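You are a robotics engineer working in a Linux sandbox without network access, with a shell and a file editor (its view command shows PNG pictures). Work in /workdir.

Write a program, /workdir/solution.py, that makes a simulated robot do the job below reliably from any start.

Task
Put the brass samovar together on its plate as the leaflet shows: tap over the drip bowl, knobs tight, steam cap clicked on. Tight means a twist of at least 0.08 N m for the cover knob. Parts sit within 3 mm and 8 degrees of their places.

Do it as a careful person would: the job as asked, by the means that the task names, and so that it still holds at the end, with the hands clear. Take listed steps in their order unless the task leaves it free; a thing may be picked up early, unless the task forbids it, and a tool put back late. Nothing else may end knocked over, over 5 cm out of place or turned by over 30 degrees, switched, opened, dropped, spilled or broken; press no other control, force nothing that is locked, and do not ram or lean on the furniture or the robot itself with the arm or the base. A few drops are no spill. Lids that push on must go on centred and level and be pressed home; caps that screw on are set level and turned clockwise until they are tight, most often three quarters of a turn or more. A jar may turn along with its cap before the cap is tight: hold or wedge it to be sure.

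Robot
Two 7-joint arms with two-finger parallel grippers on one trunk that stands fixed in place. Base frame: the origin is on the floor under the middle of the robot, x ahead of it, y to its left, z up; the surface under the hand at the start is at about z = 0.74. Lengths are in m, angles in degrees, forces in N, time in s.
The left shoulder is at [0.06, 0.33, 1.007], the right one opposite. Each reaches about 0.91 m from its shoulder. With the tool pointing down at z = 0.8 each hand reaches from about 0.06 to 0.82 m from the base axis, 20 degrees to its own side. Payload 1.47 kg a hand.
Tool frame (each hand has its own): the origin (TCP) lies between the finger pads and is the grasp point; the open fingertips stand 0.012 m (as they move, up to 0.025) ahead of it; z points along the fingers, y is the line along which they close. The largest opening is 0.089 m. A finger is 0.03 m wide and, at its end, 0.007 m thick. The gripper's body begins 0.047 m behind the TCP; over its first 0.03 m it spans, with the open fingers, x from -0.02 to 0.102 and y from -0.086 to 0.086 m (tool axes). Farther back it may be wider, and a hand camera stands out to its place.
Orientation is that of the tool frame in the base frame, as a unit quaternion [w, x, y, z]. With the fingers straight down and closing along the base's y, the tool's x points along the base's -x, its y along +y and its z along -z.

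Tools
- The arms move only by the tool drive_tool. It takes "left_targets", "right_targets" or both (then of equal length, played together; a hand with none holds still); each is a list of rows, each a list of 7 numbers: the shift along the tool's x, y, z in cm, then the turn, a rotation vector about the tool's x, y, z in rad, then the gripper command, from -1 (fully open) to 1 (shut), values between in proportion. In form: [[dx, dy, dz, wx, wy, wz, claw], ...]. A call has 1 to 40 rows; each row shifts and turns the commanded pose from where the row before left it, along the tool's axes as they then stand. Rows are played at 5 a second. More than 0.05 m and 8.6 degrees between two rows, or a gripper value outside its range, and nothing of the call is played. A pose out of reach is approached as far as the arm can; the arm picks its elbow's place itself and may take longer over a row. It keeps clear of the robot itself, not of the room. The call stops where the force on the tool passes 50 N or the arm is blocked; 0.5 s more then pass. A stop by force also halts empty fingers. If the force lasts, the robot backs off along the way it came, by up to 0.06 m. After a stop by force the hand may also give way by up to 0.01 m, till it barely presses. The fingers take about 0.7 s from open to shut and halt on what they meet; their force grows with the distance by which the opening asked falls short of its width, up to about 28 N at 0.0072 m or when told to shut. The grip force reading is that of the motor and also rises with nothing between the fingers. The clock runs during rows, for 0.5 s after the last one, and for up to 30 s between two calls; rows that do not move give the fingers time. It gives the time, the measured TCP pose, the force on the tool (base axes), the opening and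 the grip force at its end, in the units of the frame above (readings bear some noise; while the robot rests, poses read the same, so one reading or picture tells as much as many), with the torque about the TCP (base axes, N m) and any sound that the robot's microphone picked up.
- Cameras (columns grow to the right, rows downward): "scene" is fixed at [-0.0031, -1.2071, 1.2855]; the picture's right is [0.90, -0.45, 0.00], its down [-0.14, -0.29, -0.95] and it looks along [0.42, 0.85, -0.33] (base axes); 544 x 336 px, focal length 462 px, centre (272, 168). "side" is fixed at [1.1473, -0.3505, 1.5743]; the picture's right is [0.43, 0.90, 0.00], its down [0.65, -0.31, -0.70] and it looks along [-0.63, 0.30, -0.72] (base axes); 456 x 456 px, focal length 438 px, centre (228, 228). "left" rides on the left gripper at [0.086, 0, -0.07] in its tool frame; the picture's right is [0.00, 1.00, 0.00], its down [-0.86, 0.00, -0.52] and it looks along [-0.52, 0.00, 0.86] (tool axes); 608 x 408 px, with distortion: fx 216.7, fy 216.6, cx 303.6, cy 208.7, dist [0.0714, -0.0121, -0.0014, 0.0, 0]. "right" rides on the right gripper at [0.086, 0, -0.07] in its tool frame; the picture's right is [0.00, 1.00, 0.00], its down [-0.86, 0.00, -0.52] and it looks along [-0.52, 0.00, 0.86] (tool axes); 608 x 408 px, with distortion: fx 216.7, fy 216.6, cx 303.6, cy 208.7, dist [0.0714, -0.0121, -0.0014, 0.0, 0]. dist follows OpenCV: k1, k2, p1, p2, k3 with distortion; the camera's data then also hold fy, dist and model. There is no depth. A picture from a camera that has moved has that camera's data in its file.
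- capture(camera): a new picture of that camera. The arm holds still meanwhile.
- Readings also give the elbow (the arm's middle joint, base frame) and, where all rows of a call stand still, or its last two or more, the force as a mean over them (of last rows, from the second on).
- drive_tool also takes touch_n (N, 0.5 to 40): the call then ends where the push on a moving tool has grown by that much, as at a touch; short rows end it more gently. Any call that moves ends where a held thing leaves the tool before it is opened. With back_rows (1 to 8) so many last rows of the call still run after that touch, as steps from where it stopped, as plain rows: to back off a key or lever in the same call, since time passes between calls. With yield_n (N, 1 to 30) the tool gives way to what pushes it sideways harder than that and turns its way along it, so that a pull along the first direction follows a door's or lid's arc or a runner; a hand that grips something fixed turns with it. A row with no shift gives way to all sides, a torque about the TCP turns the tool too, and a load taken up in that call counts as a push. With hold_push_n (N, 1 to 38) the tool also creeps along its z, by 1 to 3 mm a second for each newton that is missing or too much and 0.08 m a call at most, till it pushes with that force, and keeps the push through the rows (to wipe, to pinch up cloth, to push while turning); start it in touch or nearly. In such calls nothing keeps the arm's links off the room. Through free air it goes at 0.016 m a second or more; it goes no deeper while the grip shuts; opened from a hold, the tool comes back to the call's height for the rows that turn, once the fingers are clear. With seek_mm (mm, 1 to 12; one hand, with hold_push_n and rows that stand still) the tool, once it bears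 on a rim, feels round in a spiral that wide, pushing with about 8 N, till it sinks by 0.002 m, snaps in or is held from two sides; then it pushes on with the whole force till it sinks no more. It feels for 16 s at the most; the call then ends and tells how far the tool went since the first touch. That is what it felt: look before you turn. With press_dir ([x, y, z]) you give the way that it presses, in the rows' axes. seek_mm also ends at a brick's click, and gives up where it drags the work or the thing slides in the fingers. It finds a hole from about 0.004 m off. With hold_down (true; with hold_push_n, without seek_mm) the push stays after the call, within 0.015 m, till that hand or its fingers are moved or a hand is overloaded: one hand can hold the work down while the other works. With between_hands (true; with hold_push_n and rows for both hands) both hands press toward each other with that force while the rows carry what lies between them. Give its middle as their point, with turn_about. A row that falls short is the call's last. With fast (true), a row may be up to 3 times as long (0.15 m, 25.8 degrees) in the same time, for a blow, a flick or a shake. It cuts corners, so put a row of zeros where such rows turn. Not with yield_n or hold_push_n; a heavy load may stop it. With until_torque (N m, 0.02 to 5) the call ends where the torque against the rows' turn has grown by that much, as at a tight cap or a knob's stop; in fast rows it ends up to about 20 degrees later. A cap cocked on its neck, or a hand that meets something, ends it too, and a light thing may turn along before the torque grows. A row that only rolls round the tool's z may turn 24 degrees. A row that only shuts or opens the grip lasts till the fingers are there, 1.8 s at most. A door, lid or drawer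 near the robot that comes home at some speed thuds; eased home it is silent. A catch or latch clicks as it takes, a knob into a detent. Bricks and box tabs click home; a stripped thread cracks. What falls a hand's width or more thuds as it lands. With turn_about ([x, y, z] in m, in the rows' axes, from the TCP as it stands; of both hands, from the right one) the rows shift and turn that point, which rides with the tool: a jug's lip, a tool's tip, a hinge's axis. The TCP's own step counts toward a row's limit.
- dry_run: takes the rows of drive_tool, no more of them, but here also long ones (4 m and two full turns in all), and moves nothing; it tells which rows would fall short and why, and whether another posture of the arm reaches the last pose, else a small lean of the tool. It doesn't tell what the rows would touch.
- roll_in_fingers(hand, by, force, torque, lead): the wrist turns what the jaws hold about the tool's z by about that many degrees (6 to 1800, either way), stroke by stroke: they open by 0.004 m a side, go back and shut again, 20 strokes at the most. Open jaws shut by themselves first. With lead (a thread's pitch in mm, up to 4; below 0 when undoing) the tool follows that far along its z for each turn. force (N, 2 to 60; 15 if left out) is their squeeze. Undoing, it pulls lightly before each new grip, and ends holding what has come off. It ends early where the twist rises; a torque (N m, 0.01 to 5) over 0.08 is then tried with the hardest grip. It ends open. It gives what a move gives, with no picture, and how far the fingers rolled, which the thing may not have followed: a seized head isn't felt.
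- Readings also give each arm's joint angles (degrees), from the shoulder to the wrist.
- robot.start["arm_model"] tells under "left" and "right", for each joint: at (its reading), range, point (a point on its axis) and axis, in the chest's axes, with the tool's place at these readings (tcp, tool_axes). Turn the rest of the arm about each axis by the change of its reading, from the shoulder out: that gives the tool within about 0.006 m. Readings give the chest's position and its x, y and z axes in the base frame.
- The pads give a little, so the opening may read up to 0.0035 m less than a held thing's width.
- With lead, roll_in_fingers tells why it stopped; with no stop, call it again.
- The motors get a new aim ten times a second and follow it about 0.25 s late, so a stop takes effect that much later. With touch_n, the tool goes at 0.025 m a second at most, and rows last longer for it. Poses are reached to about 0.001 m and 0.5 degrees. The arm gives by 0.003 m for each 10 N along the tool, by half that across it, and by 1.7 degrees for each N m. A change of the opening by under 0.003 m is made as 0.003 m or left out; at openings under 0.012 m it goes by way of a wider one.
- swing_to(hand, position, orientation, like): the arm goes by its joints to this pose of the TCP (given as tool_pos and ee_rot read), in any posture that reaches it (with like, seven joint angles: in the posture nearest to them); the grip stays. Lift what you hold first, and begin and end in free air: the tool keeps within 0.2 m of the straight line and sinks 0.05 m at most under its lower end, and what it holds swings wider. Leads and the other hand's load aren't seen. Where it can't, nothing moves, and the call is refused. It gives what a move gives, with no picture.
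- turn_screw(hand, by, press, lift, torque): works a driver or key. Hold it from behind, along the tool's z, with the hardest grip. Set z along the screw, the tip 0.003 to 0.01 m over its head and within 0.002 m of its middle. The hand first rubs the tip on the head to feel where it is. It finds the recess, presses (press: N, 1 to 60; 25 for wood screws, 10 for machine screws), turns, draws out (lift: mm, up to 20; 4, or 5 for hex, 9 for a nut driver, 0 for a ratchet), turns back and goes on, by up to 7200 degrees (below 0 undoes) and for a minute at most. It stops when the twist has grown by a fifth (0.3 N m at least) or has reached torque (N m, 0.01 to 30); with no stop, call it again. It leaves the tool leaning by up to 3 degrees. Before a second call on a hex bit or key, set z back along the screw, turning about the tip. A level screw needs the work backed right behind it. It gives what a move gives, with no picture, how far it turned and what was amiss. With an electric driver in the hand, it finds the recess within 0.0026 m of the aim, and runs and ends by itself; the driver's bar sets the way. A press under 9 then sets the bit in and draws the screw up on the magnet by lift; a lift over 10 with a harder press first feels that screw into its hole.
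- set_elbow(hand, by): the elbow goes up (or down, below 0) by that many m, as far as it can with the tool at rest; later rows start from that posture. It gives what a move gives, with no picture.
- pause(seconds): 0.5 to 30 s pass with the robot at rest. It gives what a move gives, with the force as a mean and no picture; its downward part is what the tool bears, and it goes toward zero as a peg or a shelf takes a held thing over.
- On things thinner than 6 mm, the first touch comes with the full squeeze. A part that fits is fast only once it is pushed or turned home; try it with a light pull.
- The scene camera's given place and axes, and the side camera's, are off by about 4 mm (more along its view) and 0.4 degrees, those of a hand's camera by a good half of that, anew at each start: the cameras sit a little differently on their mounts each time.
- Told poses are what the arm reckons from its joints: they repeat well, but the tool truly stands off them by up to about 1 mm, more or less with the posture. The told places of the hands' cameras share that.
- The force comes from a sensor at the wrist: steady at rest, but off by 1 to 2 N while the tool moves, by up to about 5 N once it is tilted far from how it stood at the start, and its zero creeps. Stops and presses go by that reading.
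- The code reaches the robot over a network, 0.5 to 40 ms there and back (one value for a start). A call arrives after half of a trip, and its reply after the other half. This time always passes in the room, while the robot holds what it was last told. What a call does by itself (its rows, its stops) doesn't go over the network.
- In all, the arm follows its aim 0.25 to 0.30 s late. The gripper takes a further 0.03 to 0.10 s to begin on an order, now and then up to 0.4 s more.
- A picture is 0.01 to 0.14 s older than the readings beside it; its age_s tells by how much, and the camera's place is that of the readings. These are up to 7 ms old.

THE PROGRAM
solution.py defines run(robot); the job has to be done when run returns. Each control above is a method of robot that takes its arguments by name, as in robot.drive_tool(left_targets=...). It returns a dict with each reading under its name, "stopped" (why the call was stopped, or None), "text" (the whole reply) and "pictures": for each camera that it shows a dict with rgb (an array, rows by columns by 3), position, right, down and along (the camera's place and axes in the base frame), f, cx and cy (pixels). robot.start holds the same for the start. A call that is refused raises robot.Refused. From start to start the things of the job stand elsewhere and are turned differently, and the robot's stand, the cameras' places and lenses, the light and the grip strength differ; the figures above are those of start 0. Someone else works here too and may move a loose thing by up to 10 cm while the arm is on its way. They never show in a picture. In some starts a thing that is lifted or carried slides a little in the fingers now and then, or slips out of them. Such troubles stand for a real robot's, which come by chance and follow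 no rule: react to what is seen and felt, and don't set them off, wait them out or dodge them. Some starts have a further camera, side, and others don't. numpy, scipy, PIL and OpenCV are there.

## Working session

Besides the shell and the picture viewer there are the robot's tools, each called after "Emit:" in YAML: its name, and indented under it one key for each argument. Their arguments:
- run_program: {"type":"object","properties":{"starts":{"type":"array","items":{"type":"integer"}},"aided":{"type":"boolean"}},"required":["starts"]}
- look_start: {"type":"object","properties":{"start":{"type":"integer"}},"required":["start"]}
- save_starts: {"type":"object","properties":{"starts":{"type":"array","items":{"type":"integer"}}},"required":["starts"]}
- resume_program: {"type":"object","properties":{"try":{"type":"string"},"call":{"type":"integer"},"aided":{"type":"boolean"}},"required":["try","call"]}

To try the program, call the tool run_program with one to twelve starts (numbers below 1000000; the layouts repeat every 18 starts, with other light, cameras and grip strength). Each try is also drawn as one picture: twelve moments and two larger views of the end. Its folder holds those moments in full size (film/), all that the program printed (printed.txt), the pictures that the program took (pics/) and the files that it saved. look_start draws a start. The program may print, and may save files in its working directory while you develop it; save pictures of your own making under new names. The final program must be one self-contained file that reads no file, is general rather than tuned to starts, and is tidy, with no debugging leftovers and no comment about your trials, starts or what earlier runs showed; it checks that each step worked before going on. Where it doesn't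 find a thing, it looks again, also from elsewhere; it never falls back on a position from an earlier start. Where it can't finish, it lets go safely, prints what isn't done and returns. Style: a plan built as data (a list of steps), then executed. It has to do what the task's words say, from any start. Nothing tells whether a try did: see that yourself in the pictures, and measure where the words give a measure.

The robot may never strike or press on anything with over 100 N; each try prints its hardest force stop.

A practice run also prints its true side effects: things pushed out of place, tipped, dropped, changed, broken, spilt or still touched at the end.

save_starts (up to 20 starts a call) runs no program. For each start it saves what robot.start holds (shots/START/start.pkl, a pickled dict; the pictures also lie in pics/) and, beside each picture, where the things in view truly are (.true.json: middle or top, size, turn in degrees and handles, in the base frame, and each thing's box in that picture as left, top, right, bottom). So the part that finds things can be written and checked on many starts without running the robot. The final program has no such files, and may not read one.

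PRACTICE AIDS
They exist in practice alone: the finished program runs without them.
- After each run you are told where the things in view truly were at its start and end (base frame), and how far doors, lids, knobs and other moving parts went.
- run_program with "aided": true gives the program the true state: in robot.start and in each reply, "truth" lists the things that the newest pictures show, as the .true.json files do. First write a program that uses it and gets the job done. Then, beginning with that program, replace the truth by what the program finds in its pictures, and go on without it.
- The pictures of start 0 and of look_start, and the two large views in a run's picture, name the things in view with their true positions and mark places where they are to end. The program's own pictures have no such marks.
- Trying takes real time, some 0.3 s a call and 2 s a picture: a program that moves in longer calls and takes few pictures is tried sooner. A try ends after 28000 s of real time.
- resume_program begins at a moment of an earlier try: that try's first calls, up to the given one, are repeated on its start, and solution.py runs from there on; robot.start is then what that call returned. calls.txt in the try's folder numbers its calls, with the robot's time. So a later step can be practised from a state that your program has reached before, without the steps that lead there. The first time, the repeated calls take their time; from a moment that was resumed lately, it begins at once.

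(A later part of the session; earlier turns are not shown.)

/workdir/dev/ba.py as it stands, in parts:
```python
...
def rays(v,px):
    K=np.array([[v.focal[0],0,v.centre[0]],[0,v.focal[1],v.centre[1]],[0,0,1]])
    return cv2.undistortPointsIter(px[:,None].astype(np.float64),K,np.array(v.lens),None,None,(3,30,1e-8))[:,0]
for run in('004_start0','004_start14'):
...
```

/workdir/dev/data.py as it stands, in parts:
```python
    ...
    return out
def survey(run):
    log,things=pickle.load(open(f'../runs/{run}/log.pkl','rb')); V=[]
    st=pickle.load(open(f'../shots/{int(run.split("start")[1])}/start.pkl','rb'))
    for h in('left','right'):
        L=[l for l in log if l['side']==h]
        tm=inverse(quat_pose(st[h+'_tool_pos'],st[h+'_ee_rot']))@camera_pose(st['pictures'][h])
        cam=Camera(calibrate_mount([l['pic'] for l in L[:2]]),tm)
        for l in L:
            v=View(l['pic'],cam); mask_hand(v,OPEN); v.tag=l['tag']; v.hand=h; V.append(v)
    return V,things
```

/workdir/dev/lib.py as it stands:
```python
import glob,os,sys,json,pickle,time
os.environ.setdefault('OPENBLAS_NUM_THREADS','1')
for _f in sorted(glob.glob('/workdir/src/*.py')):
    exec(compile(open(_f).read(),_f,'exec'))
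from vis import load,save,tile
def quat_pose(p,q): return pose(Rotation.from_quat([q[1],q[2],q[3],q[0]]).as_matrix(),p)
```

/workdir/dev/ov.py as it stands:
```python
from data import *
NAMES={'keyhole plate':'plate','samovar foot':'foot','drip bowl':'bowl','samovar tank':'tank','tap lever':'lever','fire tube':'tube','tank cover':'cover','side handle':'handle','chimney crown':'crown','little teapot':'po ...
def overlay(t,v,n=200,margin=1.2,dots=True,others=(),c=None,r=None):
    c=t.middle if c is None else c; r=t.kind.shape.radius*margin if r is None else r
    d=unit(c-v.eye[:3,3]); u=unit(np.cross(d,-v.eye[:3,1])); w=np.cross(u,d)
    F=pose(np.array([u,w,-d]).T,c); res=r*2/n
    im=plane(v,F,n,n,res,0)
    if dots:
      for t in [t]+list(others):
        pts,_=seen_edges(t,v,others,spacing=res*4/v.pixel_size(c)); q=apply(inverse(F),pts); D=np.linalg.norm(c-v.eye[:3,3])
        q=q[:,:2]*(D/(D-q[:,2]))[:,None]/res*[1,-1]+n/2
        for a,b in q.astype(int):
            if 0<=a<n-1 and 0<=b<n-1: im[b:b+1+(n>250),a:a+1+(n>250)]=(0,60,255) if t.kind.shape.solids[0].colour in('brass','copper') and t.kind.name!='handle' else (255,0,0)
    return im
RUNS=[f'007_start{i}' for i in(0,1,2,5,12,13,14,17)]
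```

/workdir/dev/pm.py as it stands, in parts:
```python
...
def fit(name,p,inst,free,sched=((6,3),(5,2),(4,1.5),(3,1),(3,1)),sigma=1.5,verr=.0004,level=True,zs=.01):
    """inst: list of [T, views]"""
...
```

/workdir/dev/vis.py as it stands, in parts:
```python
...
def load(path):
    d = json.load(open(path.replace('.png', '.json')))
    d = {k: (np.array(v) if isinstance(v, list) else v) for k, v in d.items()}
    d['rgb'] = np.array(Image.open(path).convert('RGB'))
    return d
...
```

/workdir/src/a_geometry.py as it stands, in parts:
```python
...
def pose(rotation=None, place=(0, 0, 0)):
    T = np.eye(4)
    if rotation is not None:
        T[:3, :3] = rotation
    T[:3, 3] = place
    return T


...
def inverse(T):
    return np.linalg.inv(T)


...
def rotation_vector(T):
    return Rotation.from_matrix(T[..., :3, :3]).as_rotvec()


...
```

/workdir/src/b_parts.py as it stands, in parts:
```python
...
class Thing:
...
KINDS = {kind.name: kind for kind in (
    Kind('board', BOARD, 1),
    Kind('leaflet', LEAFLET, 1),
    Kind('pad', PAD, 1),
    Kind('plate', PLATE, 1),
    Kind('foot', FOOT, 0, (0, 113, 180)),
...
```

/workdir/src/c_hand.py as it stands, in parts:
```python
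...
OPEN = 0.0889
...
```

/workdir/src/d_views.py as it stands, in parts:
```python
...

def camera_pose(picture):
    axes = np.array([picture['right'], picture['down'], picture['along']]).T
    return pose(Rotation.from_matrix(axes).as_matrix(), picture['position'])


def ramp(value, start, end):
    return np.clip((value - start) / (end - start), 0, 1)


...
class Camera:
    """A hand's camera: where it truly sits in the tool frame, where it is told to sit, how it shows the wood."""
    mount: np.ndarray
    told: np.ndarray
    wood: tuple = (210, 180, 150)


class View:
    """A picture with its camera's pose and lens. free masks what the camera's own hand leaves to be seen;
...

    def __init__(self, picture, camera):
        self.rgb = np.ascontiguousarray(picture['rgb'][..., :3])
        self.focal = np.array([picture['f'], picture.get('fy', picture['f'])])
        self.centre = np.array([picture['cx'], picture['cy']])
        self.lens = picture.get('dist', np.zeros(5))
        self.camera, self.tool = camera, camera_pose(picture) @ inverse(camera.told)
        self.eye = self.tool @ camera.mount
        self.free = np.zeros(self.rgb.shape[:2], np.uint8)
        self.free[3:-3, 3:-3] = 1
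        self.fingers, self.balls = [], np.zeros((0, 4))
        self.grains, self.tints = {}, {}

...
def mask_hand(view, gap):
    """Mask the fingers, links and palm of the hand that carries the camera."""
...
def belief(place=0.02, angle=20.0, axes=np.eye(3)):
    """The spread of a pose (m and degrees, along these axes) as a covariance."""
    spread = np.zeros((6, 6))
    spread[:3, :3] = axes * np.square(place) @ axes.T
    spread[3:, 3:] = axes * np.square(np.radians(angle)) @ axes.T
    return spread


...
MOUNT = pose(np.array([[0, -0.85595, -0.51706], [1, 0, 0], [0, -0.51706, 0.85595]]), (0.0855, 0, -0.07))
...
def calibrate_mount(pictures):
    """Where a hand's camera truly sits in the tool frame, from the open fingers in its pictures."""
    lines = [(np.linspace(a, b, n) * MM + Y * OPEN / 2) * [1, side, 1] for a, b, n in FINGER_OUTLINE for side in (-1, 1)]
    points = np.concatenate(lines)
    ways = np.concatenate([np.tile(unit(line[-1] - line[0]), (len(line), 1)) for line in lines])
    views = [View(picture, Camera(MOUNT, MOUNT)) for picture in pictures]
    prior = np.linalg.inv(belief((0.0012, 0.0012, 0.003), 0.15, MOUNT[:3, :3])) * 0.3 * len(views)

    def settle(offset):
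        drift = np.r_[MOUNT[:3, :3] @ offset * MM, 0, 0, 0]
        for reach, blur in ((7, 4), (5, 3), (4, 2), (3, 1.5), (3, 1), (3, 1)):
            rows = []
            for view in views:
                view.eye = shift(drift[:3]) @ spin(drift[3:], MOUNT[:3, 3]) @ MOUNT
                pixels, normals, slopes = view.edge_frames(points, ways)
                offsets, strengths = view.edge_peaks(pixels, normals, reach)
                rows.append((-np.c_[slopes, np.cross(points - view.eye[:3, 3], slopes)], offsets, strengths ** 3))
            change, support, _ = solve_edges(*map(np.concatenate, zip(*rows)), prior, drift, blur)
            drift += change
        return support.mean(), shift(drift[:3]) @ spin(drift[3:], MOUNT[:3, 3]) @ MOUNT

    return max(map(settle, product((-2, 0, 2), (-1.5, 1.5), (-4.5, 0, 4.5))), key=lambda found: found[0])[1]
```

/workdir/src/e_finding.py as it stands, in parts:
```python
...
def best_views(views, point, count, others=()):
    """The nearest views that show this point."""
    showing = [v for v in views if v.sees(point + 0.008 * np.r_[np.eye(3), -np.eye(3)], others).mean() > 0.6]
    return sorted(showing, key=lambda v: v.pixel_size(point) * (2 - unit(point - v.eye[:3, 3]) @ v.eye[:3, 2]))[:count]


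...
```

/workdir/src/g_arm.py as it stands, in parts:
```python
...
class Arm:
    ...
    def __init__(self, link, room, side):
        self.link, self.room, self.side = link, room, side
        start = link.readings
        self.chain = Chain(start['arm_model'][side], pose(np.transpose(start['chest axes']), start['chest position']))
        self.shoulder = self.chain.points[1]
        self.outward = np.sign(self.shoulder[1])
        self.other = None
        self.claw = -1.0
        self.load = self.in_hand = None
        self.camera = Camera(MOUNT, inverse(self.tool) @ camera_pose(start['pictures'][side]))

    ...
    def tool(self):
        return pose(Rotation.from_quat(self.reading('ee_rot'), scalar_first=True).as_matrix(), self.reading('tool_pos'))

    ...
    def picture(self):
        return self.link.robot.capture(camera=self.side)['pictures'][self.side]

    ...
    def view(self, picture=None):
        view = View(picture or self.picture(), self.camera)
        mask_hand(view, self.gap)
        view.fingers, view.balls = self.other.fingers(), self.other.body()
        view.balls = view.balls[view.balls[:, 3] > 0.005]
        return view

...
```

View /workdir/v/c1.png

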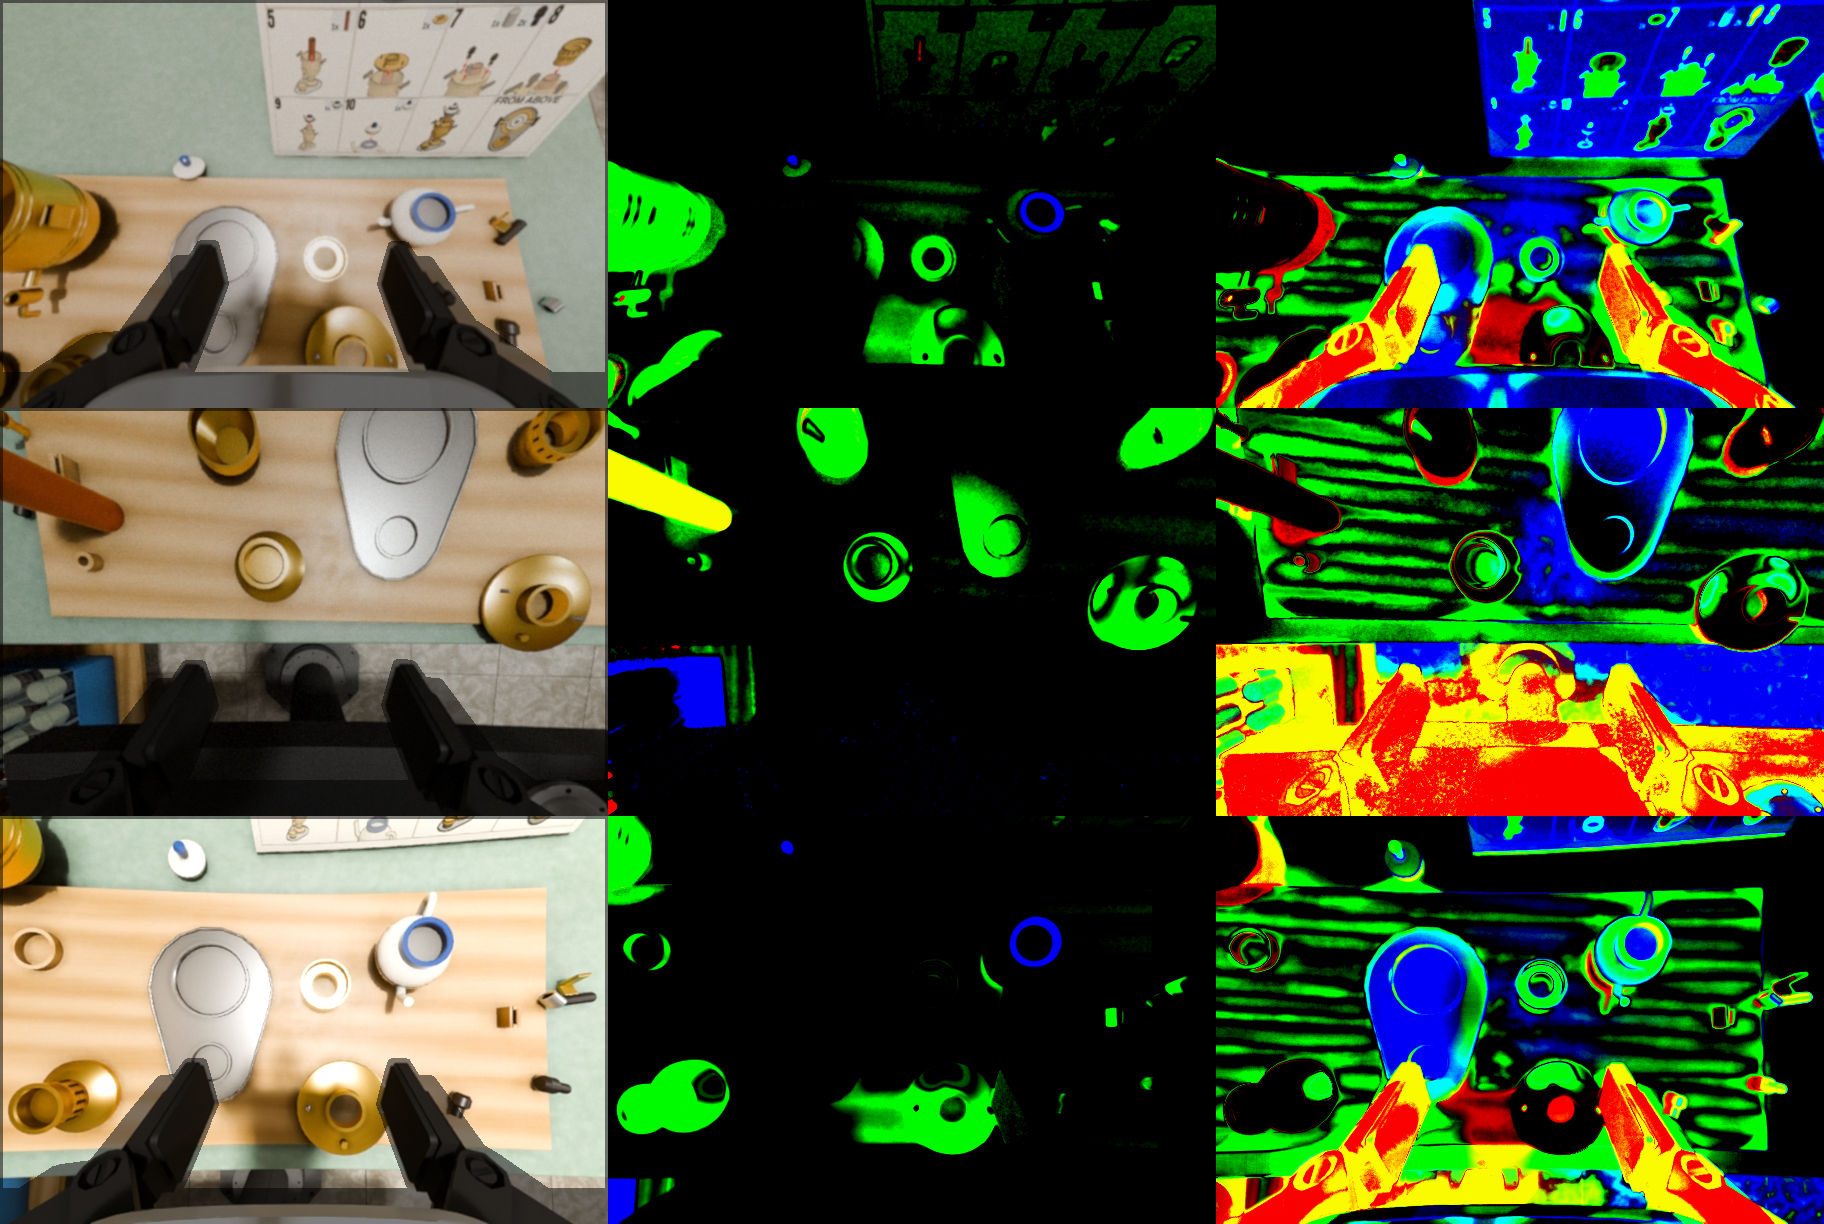

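```bash
cd /workdir/dev; cat > tmp.py <<'E'
from ov import *
np.set_printoptions(precision=2,suppress=True,linewidth=200)
for run in RUNS:
    log,things=pickle.load(open(f'../runs/{run}/log.pkl','rb'))
    st=pickle.load(open(f'../shots/{int(run.split("start")[1])}/start.pkl','rb'))
    for h in('left','right'):
        L=[l for l in log if l['side']==h]
        told=np.array([inverse(l['tool'])@camera_pose(l['pic']) for l in L])
        tm=inverse(quat_pose(st[h+'_tool_pos'],st[h+'_ee_rot']))@camera_pose(st['pictures'][h])
        f=lambda t:np.r_[t[:3,3]*1000,np.degrees(rotation_vector(inverse(MOUNT)@t))]
        A=np.array([f(t) for t in told])
        print(run[4:],h[0],f(tm),A[1:].mean(0),A[1:].std(0))
print(st['left_tool_pos'],st['left_ee_rot'],{k:v for k,v in st['pictures']['left'].items() if k!='rgb'})
print({k:v for k,v in log[3]['pic'].items() if k!='rgb'})
print(st['arm_model']['left']['tcp'],st['chest position'])
E
python3 tmp.py
```

```text
start0 l [ 85.6    0.83 -69.9    0.04   0.02  -0.05] [ 85.54  -1.06 -69.78  -0.01   0.01  -0.01] [0.33 0.32 0.17 0.04 0.04 0.05]
start0 r [ 85.5    0.34 -70.1   -0.    -0.    -0.1 ] [ 85.85  -0.31 -70.32  -0.02   0.01  -0.03] [0.14 0.25 0.13 0.08 0.04 0.04]
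start1 l [ 87.06  -0.74 -69.68   0.01  -0.07  -0.09] [ 84.01   0.43 -70.38   0.     0.09  -0.03] [0.2  0.22 0.21 0.04 0.02 0.03]
start1 r [ 85.82  -0.17 -70.74   0.07  -0.11  -0.06] [ 85.51   0.01 -70.67  -0.01   0.09  -0.04] [0.17 0.16 0.1  0.05 0.03 0.03]
start2 l [ 86.     1.2  -69.9    0.03  -0.08   0.08] [ 85.34  -1.13 -70.09  -0.02   0.01   0.14] [0.27 0.17 0.22 0.05 0.03 0.04]
start2 r [ 85.72   0.2  -70.74   0.03  -0.11   0.07] [ 85.72  -0.43 -70.44  -0.01  -0.01   0.09] [0.12 0.13 0.14 0.05 0.04 0.05]
start5 l [ 85.5    1.   -69.6   -0.01   0.02   0.03] [ 85.52  -1.22 -69.85   0.02  -0.01  -0.05] [0.31 0.13 0.27 0.03 0.02 0.05]
start5 r [ 85.9    0.64 -70.2   -0.05  -0.02  -0.04] [ 85.84  -0.3  -70.37  -0.01  -0.04  -0.04] [0.22 0.16 0.12 0.04 0.04 0.06]
start12 l [ 85.5   -0.9  -69.7   -0.    -0.08  -0.01] [ 85.33   0.98 -69.67  -0.02   0.04   0.03] [0.14 0.15 0.27 0.05 0.04 0.02]
start12 r [ 85.6   -0.5  -70.4   -0.01  -0.08   0.04] [ 85.84   0.32 -70.44  -0.04   0.04   0.01] [0.15 0.3  0.15 0.04 0.06 0.03]
start13 l [ 86.5    0.23 -69.8   -0.05  -0.01  -0.09] [ 84.47  -0.46 -70.45   0.04   0.05  -0.08] [0.21 0.3  0.24 0.04 0.04 0.06]
start13 r [ 85.86   0.23 -70.77   0.     0.04  -0.13] [ 85.46  -0.12 -70.67   0.05   0.06  -0.08] [0.17 0.08 0.16 0.04 0.06 0.04]
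start14 l [ 84.36  -0.56 -69.77  -0.04   0.02   0.02] [ 86.36   0.36 -68.77   0.06  -0.03   0.06] [0.33 0.35 0.22 0.05 0.05 0.05]
start14 r [ 85.3   -0.43 -70.6   -0.12   0.07   0.01] [ 86.16   0.22 -70.26   0.09  -0.04   0.02] [0.1  0.16 0.11 0.06 0.06 0.04]
start17 l [ 84.    -0.5  -69.4   -0.09  -0.01   0.06] [ 86.18   0.38 -68.99   0.13   0.02   0.03] [0.21 0.33 0.26 0.05 0.05 0.05]
start17 r [ 85.3   -0.14 -70.9   -0.08  -0.05   0.07] [ 86.02   0.26 -70.44   0.12  -0.01   0.01] [0.11 0.12 0.16 0.05 0.02 0.05]
[0.4532, 0.0926, 1.0122] [0.0, 0.0, 1.0, 0.0] {'position': array([0.37, 0.09, 1.08]), 'right': array([0., 1., 0.]), 'down': array([ 0.86, -0.  ,  0.52]), 'along': array([ 0.52, -0.  , -0.86]), 'f': 216.7, 'cx': 303.6, 'cy': 208.7, 'fy': 216.6, 'dist': array([ 0.07, -0.01, -0.  ,  0.  ,  0.  ]), 'model': 'radial', 'age_s': 0.041}
{'position': array([0.36, 0.3 , 1.2 ]), 'right': array([ 0.  , -0.98,  0.22]), 'down': array([-0.99, -0.03, -0.13]), 'along': array([ 0.13, -0.21, -0.97]), 'f': 216.7, 'cx': 303.6, 'cy': 208.7, 'fy': 216.6, 'dist': array([ 0.07, -0.01, -0.  ,  0.  ,  0.  ]), 'model': 'radial', 'age_s': 0.02}
[0.4534, 0.0926, 0.005] [-0.0, 0.0001, 1.0072]
```

```bash
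cd /workdir/dev; cat > tmp.py <<'E'
from ov import *
np.set_printoptions(precision=1,suppress=True,linewidth=200)
P=pickle.load(open('poses.pkl','rb'))
for run in RUNS:
    V,th=survey(run); log,_=pickle.load(open(f'../runs/{run}/log.pkl','rb'))
    L=[l for h in('left','right') for l in log if l['side']==h]
    for h in('left','right'):
      line=f'{run[4:]} {h[0]}'
      for mode in('cam','tool'):
        for v,l in zip(V,L):
            v.tool=l['tool'] if mode=='tool' else camera_pose(l['pic'])@inverse(pose(MOUNT[:3,:3],(.0855,0,-.0701))); v.eye=v.tool@v.camera.mount
        E=[]
        for n,a in P[run]:
            if n not in('foot','bowl','crown','cover','lid','plate'): continue
            x=Thing(n,KINDS[n],a); vs=best_views([v for v in V if v.hand==h and v.tag=='near'],x.middle,4)
            t=[t for t in th if NAMES.get(t['name'])==n][0]
            if len(vs)<3 or t['tilt']: continue
            fit({x:belief(.01,.5)},vs); E.append((x.middle-t['centre'])*1000)
        line+=f' {mode} n{len(E)} mean {np.mean(E,0)} sd {np.std(E,0)}'
      print(line)
E
python3 tmp.py 2>&1 | grep -v Warn
```

```text
start0 l cam n4 mean [-0.1 -0.1 -2.6] sd [0.6 0.9 1.6] tool n4 mean [-0.1 -1.4 -2.7] sd [0.7 0.9 1.6]
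start0 r cam n4 mean [ 0.3  1.7 -0.2] sd [0.2 0.6 1.8] tool n4 mean [ 0.2  1.4 -0.4] sd [0.2 0.6 1.8]
start1 l cam n3 mean [-1.5 -1.1 -3.1] sd [0.5 0.7 1.3] tool n3 mean [-0.1 -0.1 -2.8] sd [0.5 0.7 1.6]
start1 r cam n5 mean [ 0.8  0.5 -2.2] sd [0.4 1.6 3.1] tool n5 mean [ 1.4  1.2 -2.7] sd [0.5 1.6 2.9]
start2 l cam n4 mean [-0.6  0.3 -2. ] sd [0.5 0.5 0.7] tool n4 mean [ 0.  -0.8 -2. ] sd [0.4 0.7 1. ]
start2 r cam n4 mean [ 0.5  0.8 -1.8] sd [0.5 1.4 2.4] tool n4 mean [ 0.6  0.5 -2.1] sd [0.4 1.3 2.4]
start5 l cam n6 mean [ 0.1 -0.1 -2.6] sd [0.6 1.1 1.4] tool n6 mean [-0.1 -1.2 -2. ] sd [0.6 0.9 1.3]
start5 r cam n3 mean [ 1.1  1.2 -1.8] sd [0.2 1.3 2.3] tool n3 mean [ 1.3  0.8 -2.6] sd [0.3 1.5 2.6]
start12 l cam n4 mean [ 0.9 -2.2 -1. ] sd [0.2 0.5 1.5] tool n4 mean [ 0.9 -1.1 -0.9] sd [0.2 0.5 1.4]
start12 r cam n3 mean [ 0.9 -0.1 -0.7] sd [0.2 0.7 2. ] tool n3 mean [ 1.1  0.4 -0.7] sd [0.1 0.7 1.9]
start13 l cam n4 mean [-2.  -1.5 -2.3] sd [0.5 0.5 1.4] tool n4 mean [-1.2 -1.6 -2.1] sd [0.6 0.6 1.3]
start13 r cam n4 mean [-0.3  0.3 -1.2] sd [0.2 1.1 2.3] tool n4 mean [-0.   0.3 -1.4] sd [0.3 1.1 2.3]
start14 l cam n4 mean [ 3.2 -1.4 -3.1] sd [0.4 1.2 1.1] tool n4 mean [ 1.4 -0.6 -2.2] sd [0.5 0.9 1.1]
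start14 r cam n3 mean [ 2.6  0.5 -2.2] sd [0.5 1.7 3.2] tool n3 mean [ 1.6  0.6 -2.9] sd [0.5 1.8 3.4]
start17 l cam n5 mean [ 2.1 -0.5 -2.9] sd [0.4 0.7 1.6] tool n5 mean [ 0.3  0.2 -2.6] sd [0.5 0.6 1.5]
start17 r cam n2 mean [ 0.7 -0.4  0.7] sd [0.4 0.3 1.1] tool n2 mean [-0.4 -0.2  0.1] sd [0.3 0.5 1.2]
```

```bash
cd /workdir; python3 - <<'E'
p='src/g_arm.py'; s=open(p).read()
s=s.replace("Camera(MOUNT, inverse(self.tool) @ camera_pose(start['pictures'][side]))","Camera(MOUNT)")
s=s.replace("View(picture or self.picture(), self.camera)","View(picture or self.picture(), self.camera, self.tool)")
open(p,'w').write(s)
p='src/d_views.py'; s=open(p).read()
s=s.replace('''    """A hand's camera: where it truly sits in the tool frame, where it is told to sit, how it shows the wood."""
    mount: np.ndarray
    told: np.ndarray
''','''    """What is learnt about a hand's camera: where it sits in the tool frame, and how it shows the board's wood."""
    mount: np.ndarray
''')
s=s.replace("def __init__(self, picture, camera):","def __init__(self, picture, camera, tool):")
s=s.replace("        self.camera, self.tool = camera, camera_pose(picture) @ inverse(camera.told)\n        self.eye = self.tool @ camera.mount\n","        self.camera, self.tool, self.eye = camera, tool, tool @ camera.mount\n")
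s=s.replace("View(picture, Camera(MOUNT, MOUNT))","View(picture, Camera(MOUNT), np.eye(4))")
a=s.index('def camera_pose'); b=s.index('def ramp'); cp=s[a:b]; s=s[:a]+s[b:]
open(p,'w').write(s)
open('dev/lib.py','a').write(cp)
p='dev/data.py'; s=open(p).read()
s=s[:s.index('def survey(run)')]+'''def survey(run):
    log,things=pickle.load(open(f'../runs/{run}/log.pkl','rb')); V=[]
    for h in('left','right'):
        L=[l for l in log if l['side']==h]
        cam=Camera(calibrate_mount([l['pic'] for l in L[:2]]))
        for l in L:
            v=View(l['pic'],cam,l['tool']); mask_hand(v,OPEN); v.tag=l['tag']; v.hand=h; V.append(v)
    return V,things
'''
open(p,'w').write(s)
E
cd dev; cat > tmp.py <<'E'
from ov import *
np.set_printoptions(precision=1,suppress=True,linewidth=200)
P=pickle.load(open('poses.pkl','rb')); E={}
for run in RUNS:
    V,th=survey(run)
    for n,a in P[run]:
        if n not in('foot','bowl','crown','cover','lid','plate','tank','pot','tube'): continue
        t=[t for t in th if NAMES.get(t['name'])==n][0]
        if t['tilt']: continue
        x=Thing(n,KINDS[n],a); vs=best_views([v for v in V if v.tag=='near'],x.middle,5)
        fit({x:belief(.01,.5)},vs); E.setdefault(n,[]).append((x.at[2,3]-t['foot_top_z'][0])*1000); print(end='')
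        E.setdefault(n+' size',t['size']+list(np.round((x.kind.shape.high-x.kind.shape.low)*1000,1)))
for n in E: print(n,np.array(E[n]) if 'size' not in n else E[n])
E
python3 tmp.py 2>&1 | grep -v Warn | sed 's/np.float64//g'; cat pm.py | head -120
```

```text
plate [-1.1 -3.5 -2.8 -2.1 -1.  -1.9 -2.4 -4.7]
plate size [0.164, 0.235, 0.01, (235.0), (161.8), (7.7)]
foot [ 0.2 -1.2 -0.7 -1.4 -0.2 -0.7 -1.8 -2.7]
foot size [0.09, 0.09, 0.05, (90.0), (90.0), (50.0)]
bowl [-1.  -1.  -1.6 -1.2 -1.9 -1.8 -1. ]
bowl size [0.072, 0.072, 0.034, (71.9), (72.0), (34.0)]
tank [-0.6 -0.2 -1.6 -0.1 70.3]
tank size [0.142, 0.176, 0.125, (175.4), (142.0), (125.0)]
cover [-0.2 -2.  -0.6 -1.5 -0.3  0.1 -0.1 -2.4]
cover size [0.122, 0.122, 0.023, (121.9), (121.9), (23.0)]
crown [ 0.1 -1.8 -1.3 -0.7 -0.2 -0.9 -1.6]
crown size [0.06, 0.06, 0.036, (59.9), (60.0), (36.0)]
pot [-1.8 -0.7 -2.2 -0.  -2.1 -0.6 -0.7 -2.1]
pot size [0.135, 0.084, 0.068, (82.6), (133.8), (68.0)]
lid [ 0.3 -1.4 -1.   0.7  0.9 -2.9]
lid size [0.048, 0.048, 0.031, (47.8), (48.0), (31.0)]
tube [-0.9 -1.9 -1.7 -2.4 -1.9 -1.6]
tube size [0.04, 0.04, 0.14, (39.8), (39.8), (140.0)]
from data import *
class P(dict):
    __getattr__=dict.__getitem__
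def mirror(h): return h+[(a,-b) for a,b in h[::-1] if b]
def plate(p):
    half=[(p.x0,p.y0),(p.x1,p.y1),(p.x2,p.y2),(p.x3,p.y3),(p.x4,p.y4),(p.x5,p.y5),(p.x6,p.y6),(p.x7,p.y7),(p.x8,p.y8),(p.x9,p.y9)]
    ring=lambda a,b:[(a,p.floor),(b,p.floor),(b,p.top),(a+p.ch,p.top),(a,p.top-p.ch)]
    big=[(x+p.w*(x+40)/np.hypot(x+40,y*1.6),y+p.w*y*1.6/np.hypot(x+40,y*1.6)) for x,y in half]
    return [Solid('steel',mirror(big),(0,p.floor+p.rim)) ,Solid('steel',ring(p.Ri,p.Ro)),Solid('steel',ring(p.ri,p.ro),None,placed(-p.d))]
def foot(p):
    return [Solid('brass',[(0,0),(p.R,0),(p.R,p.z1),(p.r2,p.z2),(p.r3,p.z3),(p.r3,p.z4),(p.r5,p.H),(p.r6,p.H),(p.r7,p.z7),(p.r7,p.z8),(0,p.z8)])]
def bowl(p):
    return [Solid('brass',[(0,0),(p.r0,0),(p.r0,p.z1),(p.r1,p.z1),(p.r1,p.z2),(p.R,p.z3),(p.R,p.H),(p.ri,p.H),(p.ri,p.z4),(p.r5,p.z5),(0,p.z5)])]
def crown(p):
    return [Solid('brass',[(p.b,0),(p.r0,0),(p.r0,p.z1),(p.R,p.z2),(p.R,p.H),(p.r3,p.H),(p.r4,p.z4),(p.r4,p.z5),(p.r6,p.z5),(p.r6,p.z7),(p.b,p.z7)])]
def cover(p):
    return [Solid('brass',[(p.ri,p.z1),(p.l0,p.z1),(p.l0,0),(p.l1,0),(p.l1,p.z1),(p.R,p.z1),(p.R,p.z2),(p.rc,p.z3),(p.rc,p.H),(p.ri,p.H)]),
            rod('steel',p.sr,(0,p.s,p.sz),(0,p.s,p.sh)),rod('steel',p.sr,(0,-p.s,p.sz),(0,-p.s,p.sh)),rod('brass',p.vr,(-p.v,0,p.sz),(-p.v,0,p.vh))]
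def tube(p): return [rod('copper',p.R,(0,0,0),(0,0,p.H),p.r)]
def knob(p): return [Solid('black',[(0,p.bz),(p.b,p.bz),(p.b,0),(p.r,0),(p.r,p.z1),(p.R,p.z2),(p.R,p.z3),(p.rt,p.H),(0,p.H)])]
def cap(p): return [Solid('steel',[(0,p.bz),(p.b,p.bz),(p.b,0),(p.R,0),(p.R,p.z1),(p.rt,p.H),(0,p.H)])]
def lid(p): return [Solid('white',[(0,0),(p.r0,0),(p.r0,p.z1),(p.R,p.z1),(p.R,p.z2),(p.r3,p.z3),(0,p.z3)]),Solid('blue',[(0,p.z3),(p.r4,p.z3),(p.r5,p.z5),(p.r6,p.H),(0,p.H)])]
ACROSS=pose(np.array([[0,0,1],[1,0,0],[0,1,0.]]))
SIDEWAYS=pose(np.array([[1,0,0],[0,0,-1],[0,1,0.]]))
def lever(p):
    half=[(p.a0,p.b0),(p.a1,p.b1),(p.a2,p.b2),(p.a3,p.H)]
    return [Solid('brass',[(0,0),(p.r,0),(p.r,p.z1),(p.R,p.z1),(p.R,p.z2),(0,p.z2)]),Solid('brass',half+[(-a,b) for a,b in half[::-1]],(-p.t,p.t),ACROSS)]
def handle(p):
    return [Solid('brass',[(-p.t,0),(p.t,0),(p.t,p.z1),(p.bx-3,p.z3),(p.bx-3,p.z4),(-p.t,p.z2)],(-p.w,p.w),SIDEWAYS),
            Solid('black',[(0,-p.L),(p.r-p.c,-p.L),(p.r,p.c2-p.L),(p.r,p.L-p.c2),(p.r-p.c,p.L),(0,p.L)],None,placed(p.bx,0,p.bz,Y))]
def tank(p):
    body=[(0,0),(p.r0,0),(p.r0,p.z0),(p.r1,p.z0),(p.r2,p.z2),(p.R,p.z3),(p.R,p.z4),(p.R+.01,p.H),(p.ri,p.H),(p.ri,p.z5),(p.r6,p.z6),(p.r7,p.z7),(p.r8+p.ch,p.z7),(p.r8,p.z7-p.ch),(p.r8,p.z8),(0,p.z8)]
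    out=[Solid('brass',body)]
    for s in(1,-1):
        ys=lambda a,b:sorted((s*a,s*b))
        out+= [box('brass',(-p.sw,p.sw),ys(p.si1,p.so),(p.sz0,p.sz1)),box('brass',(-p.sw,p.sw),ys(p.R-2,p.si0),(p.sz0,p.sz1)),
               box('brass',(-p.sw,-p.sv),ys(p.si0,p.si1),(p.sz0,p.sz1)),box('brass',(p.sv,p.sw),ys(p.si0,p.si1),(p.sz0,p.sz1))]
    out+=[rod('brass',p.pr,(-56,0,p.pz),(-p.tx+p.tr,0,p.pz)),rod('brass',p.tr,(-p.tx,0,p.tz0),(-p.tx,0,p.tz1),p.tb),
          rod('brass',p.qr,(-p.tx-p.tr,0,p.qz),(-p.qx,0,p.qz-p.qd)),rod('brass',p.qr,(-p.qx,0,p.qz-p.qd),(-p.qx2,0,p.qz2))]
    return out
def pot(p):
    out=[Solid('white',[(0,0),(p.r0,0),(p.r0,p.z0),(p.q1,13),(p.q2,20),(p.q3,p.b0),(p.q4,p.b1),(p.q5,39),(p.q6,45),(p.q7,51),(p.rn,p.zn),(p.ri,p.zn),(36,35),(p.ri,10),(0,10)]),
         Solid('blue',[(p.ri,p.zn),(p.rn,p.zn),(p.rn,p.H),(p.ri,p.H)]),Solid('blue',[(38,p.b0),(p.q3+.3,p.b0),(p.q4+.3,p.b1),(38,p.b1)])]
    sp=[(p.s0,p.t0),(p.s1,p.t1),(p.s2,p.t2)]; hd=[(p.h0,p.g0),(p.h1,p.g1),(p.h2,p.g2),(p.h3,p.g3),(p.h4,p.g4)]
    out+=[rod('white',p.sr,(0,*a),(0,*b)) for a,b in zip(sp,sp[1:])]+[rod('white',p.hr,(0,*a),(0,*b)) for a,b in zip(hd,hd[1:])]
    return out
INIT=dict(
plate=dict(w=2,x0=67,y0=14,x1=57,y1=41,x2=38,y2=62,x3=16,y3=75,x4=-12,y4=79,x5=-40,y5=76,x6=-128,y6=50,x7=-144,y7=41,x8=-156,y8=27,x9=-163,y9=9,floor=5,rim=0,top=10,ch=1.5,Ri=45.6,Ro=49.5,ri=22.5,ro=26,d=108),
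foot=dict(R=45,z1=6,r2=33,z2=13,r3=21,z3=18,z4=34,r5=25,H=50,r6=20,r7=18.5,z7=48.5,z8=39),
bowl=dict(r0=22,z1=5,r1=19,z2=8,R=36,z3=21,H=34,ri=33,z4=23,r5=18,z5=9),
crown=dict(b=20.5,r0=24,z1=14,R=30,z2=24,H=36,r3=28.5,r4=27,z4=34.5,z5=28,r6=16,z7=14),
cover=dict(ri=20.7,z1=6,l0=52,l1=56,R=61,z2=8,rc=24,z3=12,H=23,sr=2.5,s=46,sz=10,sh=20,vr=4.5,v=44,vh=17),
tube=dict(R=20,H=140,r=17.5),
knob=dict(bz=10,b=2.7,r=6,z1=12,R=10.5,z2=17,z3=26,rt=6,H=30),
cap=dict(bz=9,b=4.7,R=8.5,z1=15,rt=3,H=21),
lid=dict(r0=17,z1=7,R=24,z2=10,r3=7,z3=16,r4=6,r5=7.5,z5=27,r6=4,H=31),
lever=dict(r=4.5,z1=16,R=8,z2=20,a0=4,b0=20,a1=15,b1=32,a2=13,b2=43,a3=4,H=50,t=2.5),
handle=dict(t=1.5,z1=20,z2=23,z3=22,z4=25,bx=21,bz=27,w=8,L=25,r=6.5,c=2,c2=2),
tank=dict(ch=1.3,r0=18,z0=10,r1=26,r2=46,z2=25,R=60,z3=48,z4=100,H=125,ri=57,z5=50,r6=43,z6=28,r7=32,z7=26,r8=20.6,z8=16,sw=11.5,sv=8.5,si0=64,si1=68,so=71,sz0=82,sz1=102,pr=5,pz=38,tx=88,tr=8,tb=5,tz0=29,tz1=47,qr=3.5,qz=38,qx=108,qd=3,qx2=112,qz2=22),
pot=dict(q1=32,q2=37.5,q3=40.5,q4=42,q5=41,q6=38,q7=32,b0=26,b1=32,r0=26,z0=6,r1=30,z1=9,r2=40,z2=22,R=42,z3=32,r4=38,z4=44,r5=30,z5=53,rn=24,zn=57,ri=18,zf=50,H=68,s0=38,t0=30,s1=56,t1=42,s2=64,t2=60,sr=4.5,h0=-36,g0=46,h1=-56,g1=48,h2=-65,g2=38,h3=-60,g3=25,h4=-40,g4=22,hr=3.5))
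def params():
    p={k:P(v) for k,v in INIT.items()}
    if os.path.exists('params.json'):
        for k,v in json.load(open('params.json')).items(): p[k].update({a:b for a,b in v.items() if a in p[k]})
    return p
def store(name,p):
    d=json.load(open('params.json')) if os.path.exists('params.json') else {}
    d[name]={a:round(float(b),2) for a,b in p.items()}; json.dump(d,open('params.json','w'))
def fit(name,p,inst,free,sched=((6,3),(5,2),(4,1.5),(3,1),(3,1)),sigma=1.5,verr=.0004,level=True,zs=.01):
    """inst: list of [T, views]"""
    fn=globals()[name]; p0=dict(p); views=[v for T,vs in inst for v in vs]
    n=len(free)+6*len(inst)+3*len(views); drift=np.zeros(n)
    for v in views:
        if not hasattr(v,'eye0'): v.eye0=v.eye.copy()
        v.eye=v.eye0.copy()
    for reach,blur in sched:
        S=fn(p); sh=Shape(*S); alt=[fn(P(p,**{k:p[k]+.1})) for k in free]; rows=[]; vi=0
        for ii,(T,vs) in enumerate(inst):
            for v in vs:
                eye=apply(inverse(T),v.eye[:3,3]); c=apply(T,sh.middle); sp=v.pixel_size(c)*2
                for si,s in enumerate(S):
                    side,al,th,way=s.edge_samples(eye,sp); pts,w=s.edges(eye,sp)
                    if not len(pts): continue
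                    k=~sh.hides(pts,eye)&v.shows(v.project(apply(T,pts)))
                    if not k.any(): continue
                    Pw=apply(T,pts[k]); px,nn,g=v.edge_frames(Pw,w[k]@T[:3,:3].T); o,st=v.edge_peaks(px,nn,reach)
                    J=np.zeros((k.sum(),n))
                    for j,a in enumerate(alt): J[:,j]=np.sum((apply(T,a[si].points(side[k],al[k],th[k]))-Pw)*g,1)*10
                    b=len(free)+6*ii; J[:,b:b+6]=np.c_[g,np.cross(Pw-c,g)]
                    b=len(free)+6*len(inst)+3*vi; J[:,b:b+3]=-g
                    rows.append((J,o,st))
                vi+=1
        pr=[1/sigma**2]*len(free)
        for T,vs in inst: pr+=[1/.01**2]*2+[1/zs**2]+([1/.0005**2]*2 if level and tilt_of(T)<2 else [1/.2**2]*2)+[1/.2**2]
        pr+=[1/verr**2]*3*len(views)
        ch,sup,N=solve_edges(*map(np.concatenate,zip(*rows)),np.diag(pr)*2,drift,blur); drift+=ch
        for j,k in enumerate(free): p[k]+=ch[j]
        for ii,I in enumerate(inst):
            b=len(free)+6*ii; I[0]=shift(ch[b:b+3])@spin(ch[b+3:b+6],apply(I[0],sh.middle))@I[0]
        for vi,v in enumerate(views):
            b=len(free)+6*len(inst)+3*vi; v.eye=shift(drift[b:b+3])@v.eye0
    print(name,'support %.2f'%sup.mean(),{k:round(float(p[k]),1) for k in free})
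    for T,vs in inst: print('    ',T[:3,3].round(4),'tilt %.1f'%tilt_of(T),'yaw %.1f'%heading(T[:3,0]))
def overlay(sh,T,v,n=400,margin=1.15,dots=True):
    c=apply(T,sh.middle); d=unit(c-v.eye[:3,3]); u=unit(np.cross(d,Z) if abs(d[2])<.95 else np.cross(d,X)); w=np.cross(u,d)
    F=pose(np.array([u,w,-d]).T,c); res=sh.radius*2*margin/n
    im=plane(v,F,n,n,res,0)
    if dots:
        pts,_=sh.edges(apply(inverse(T),v.eye[:3,3]),res*5); q=apply(inverse(F),apply(T,pts)); D=np.linalg.norm(c-v.eye[:3,3])
        q=q[:,:2]*(D/(D-q[:,2]))[:,None]/res*[1,-1]+n/2
        for a,b in q.astype(int):
            if 0<=a<n-1 and 0<=b<n-1: im[b:b+2,a:a+2]=(255,0,60) if n<0 else (0,60,255) if sh.solids[0].colour in('brass','copper') else (255,0,0)
    return im
V=cached('004_start0'); W=cached('004_start14')
def up(x,y,z,yaw=0): return shift(x,y,z)@turn(Z,yaw)
def lying(c,yaw,h): return shift(*c)@turn(Z,yaw)@turn(Y,90)@shift(0,0,-h/2)
def hd(c,yaw,t): return shift(*c)@turn(Z,yaw)@turn(Y,t)@shift(-.013,0,-.017)
def instances():
    if os.path.exists('inst.pkl'): saved=pickle.load(open('inst.pkl','rb'))
    else: saved={}
```

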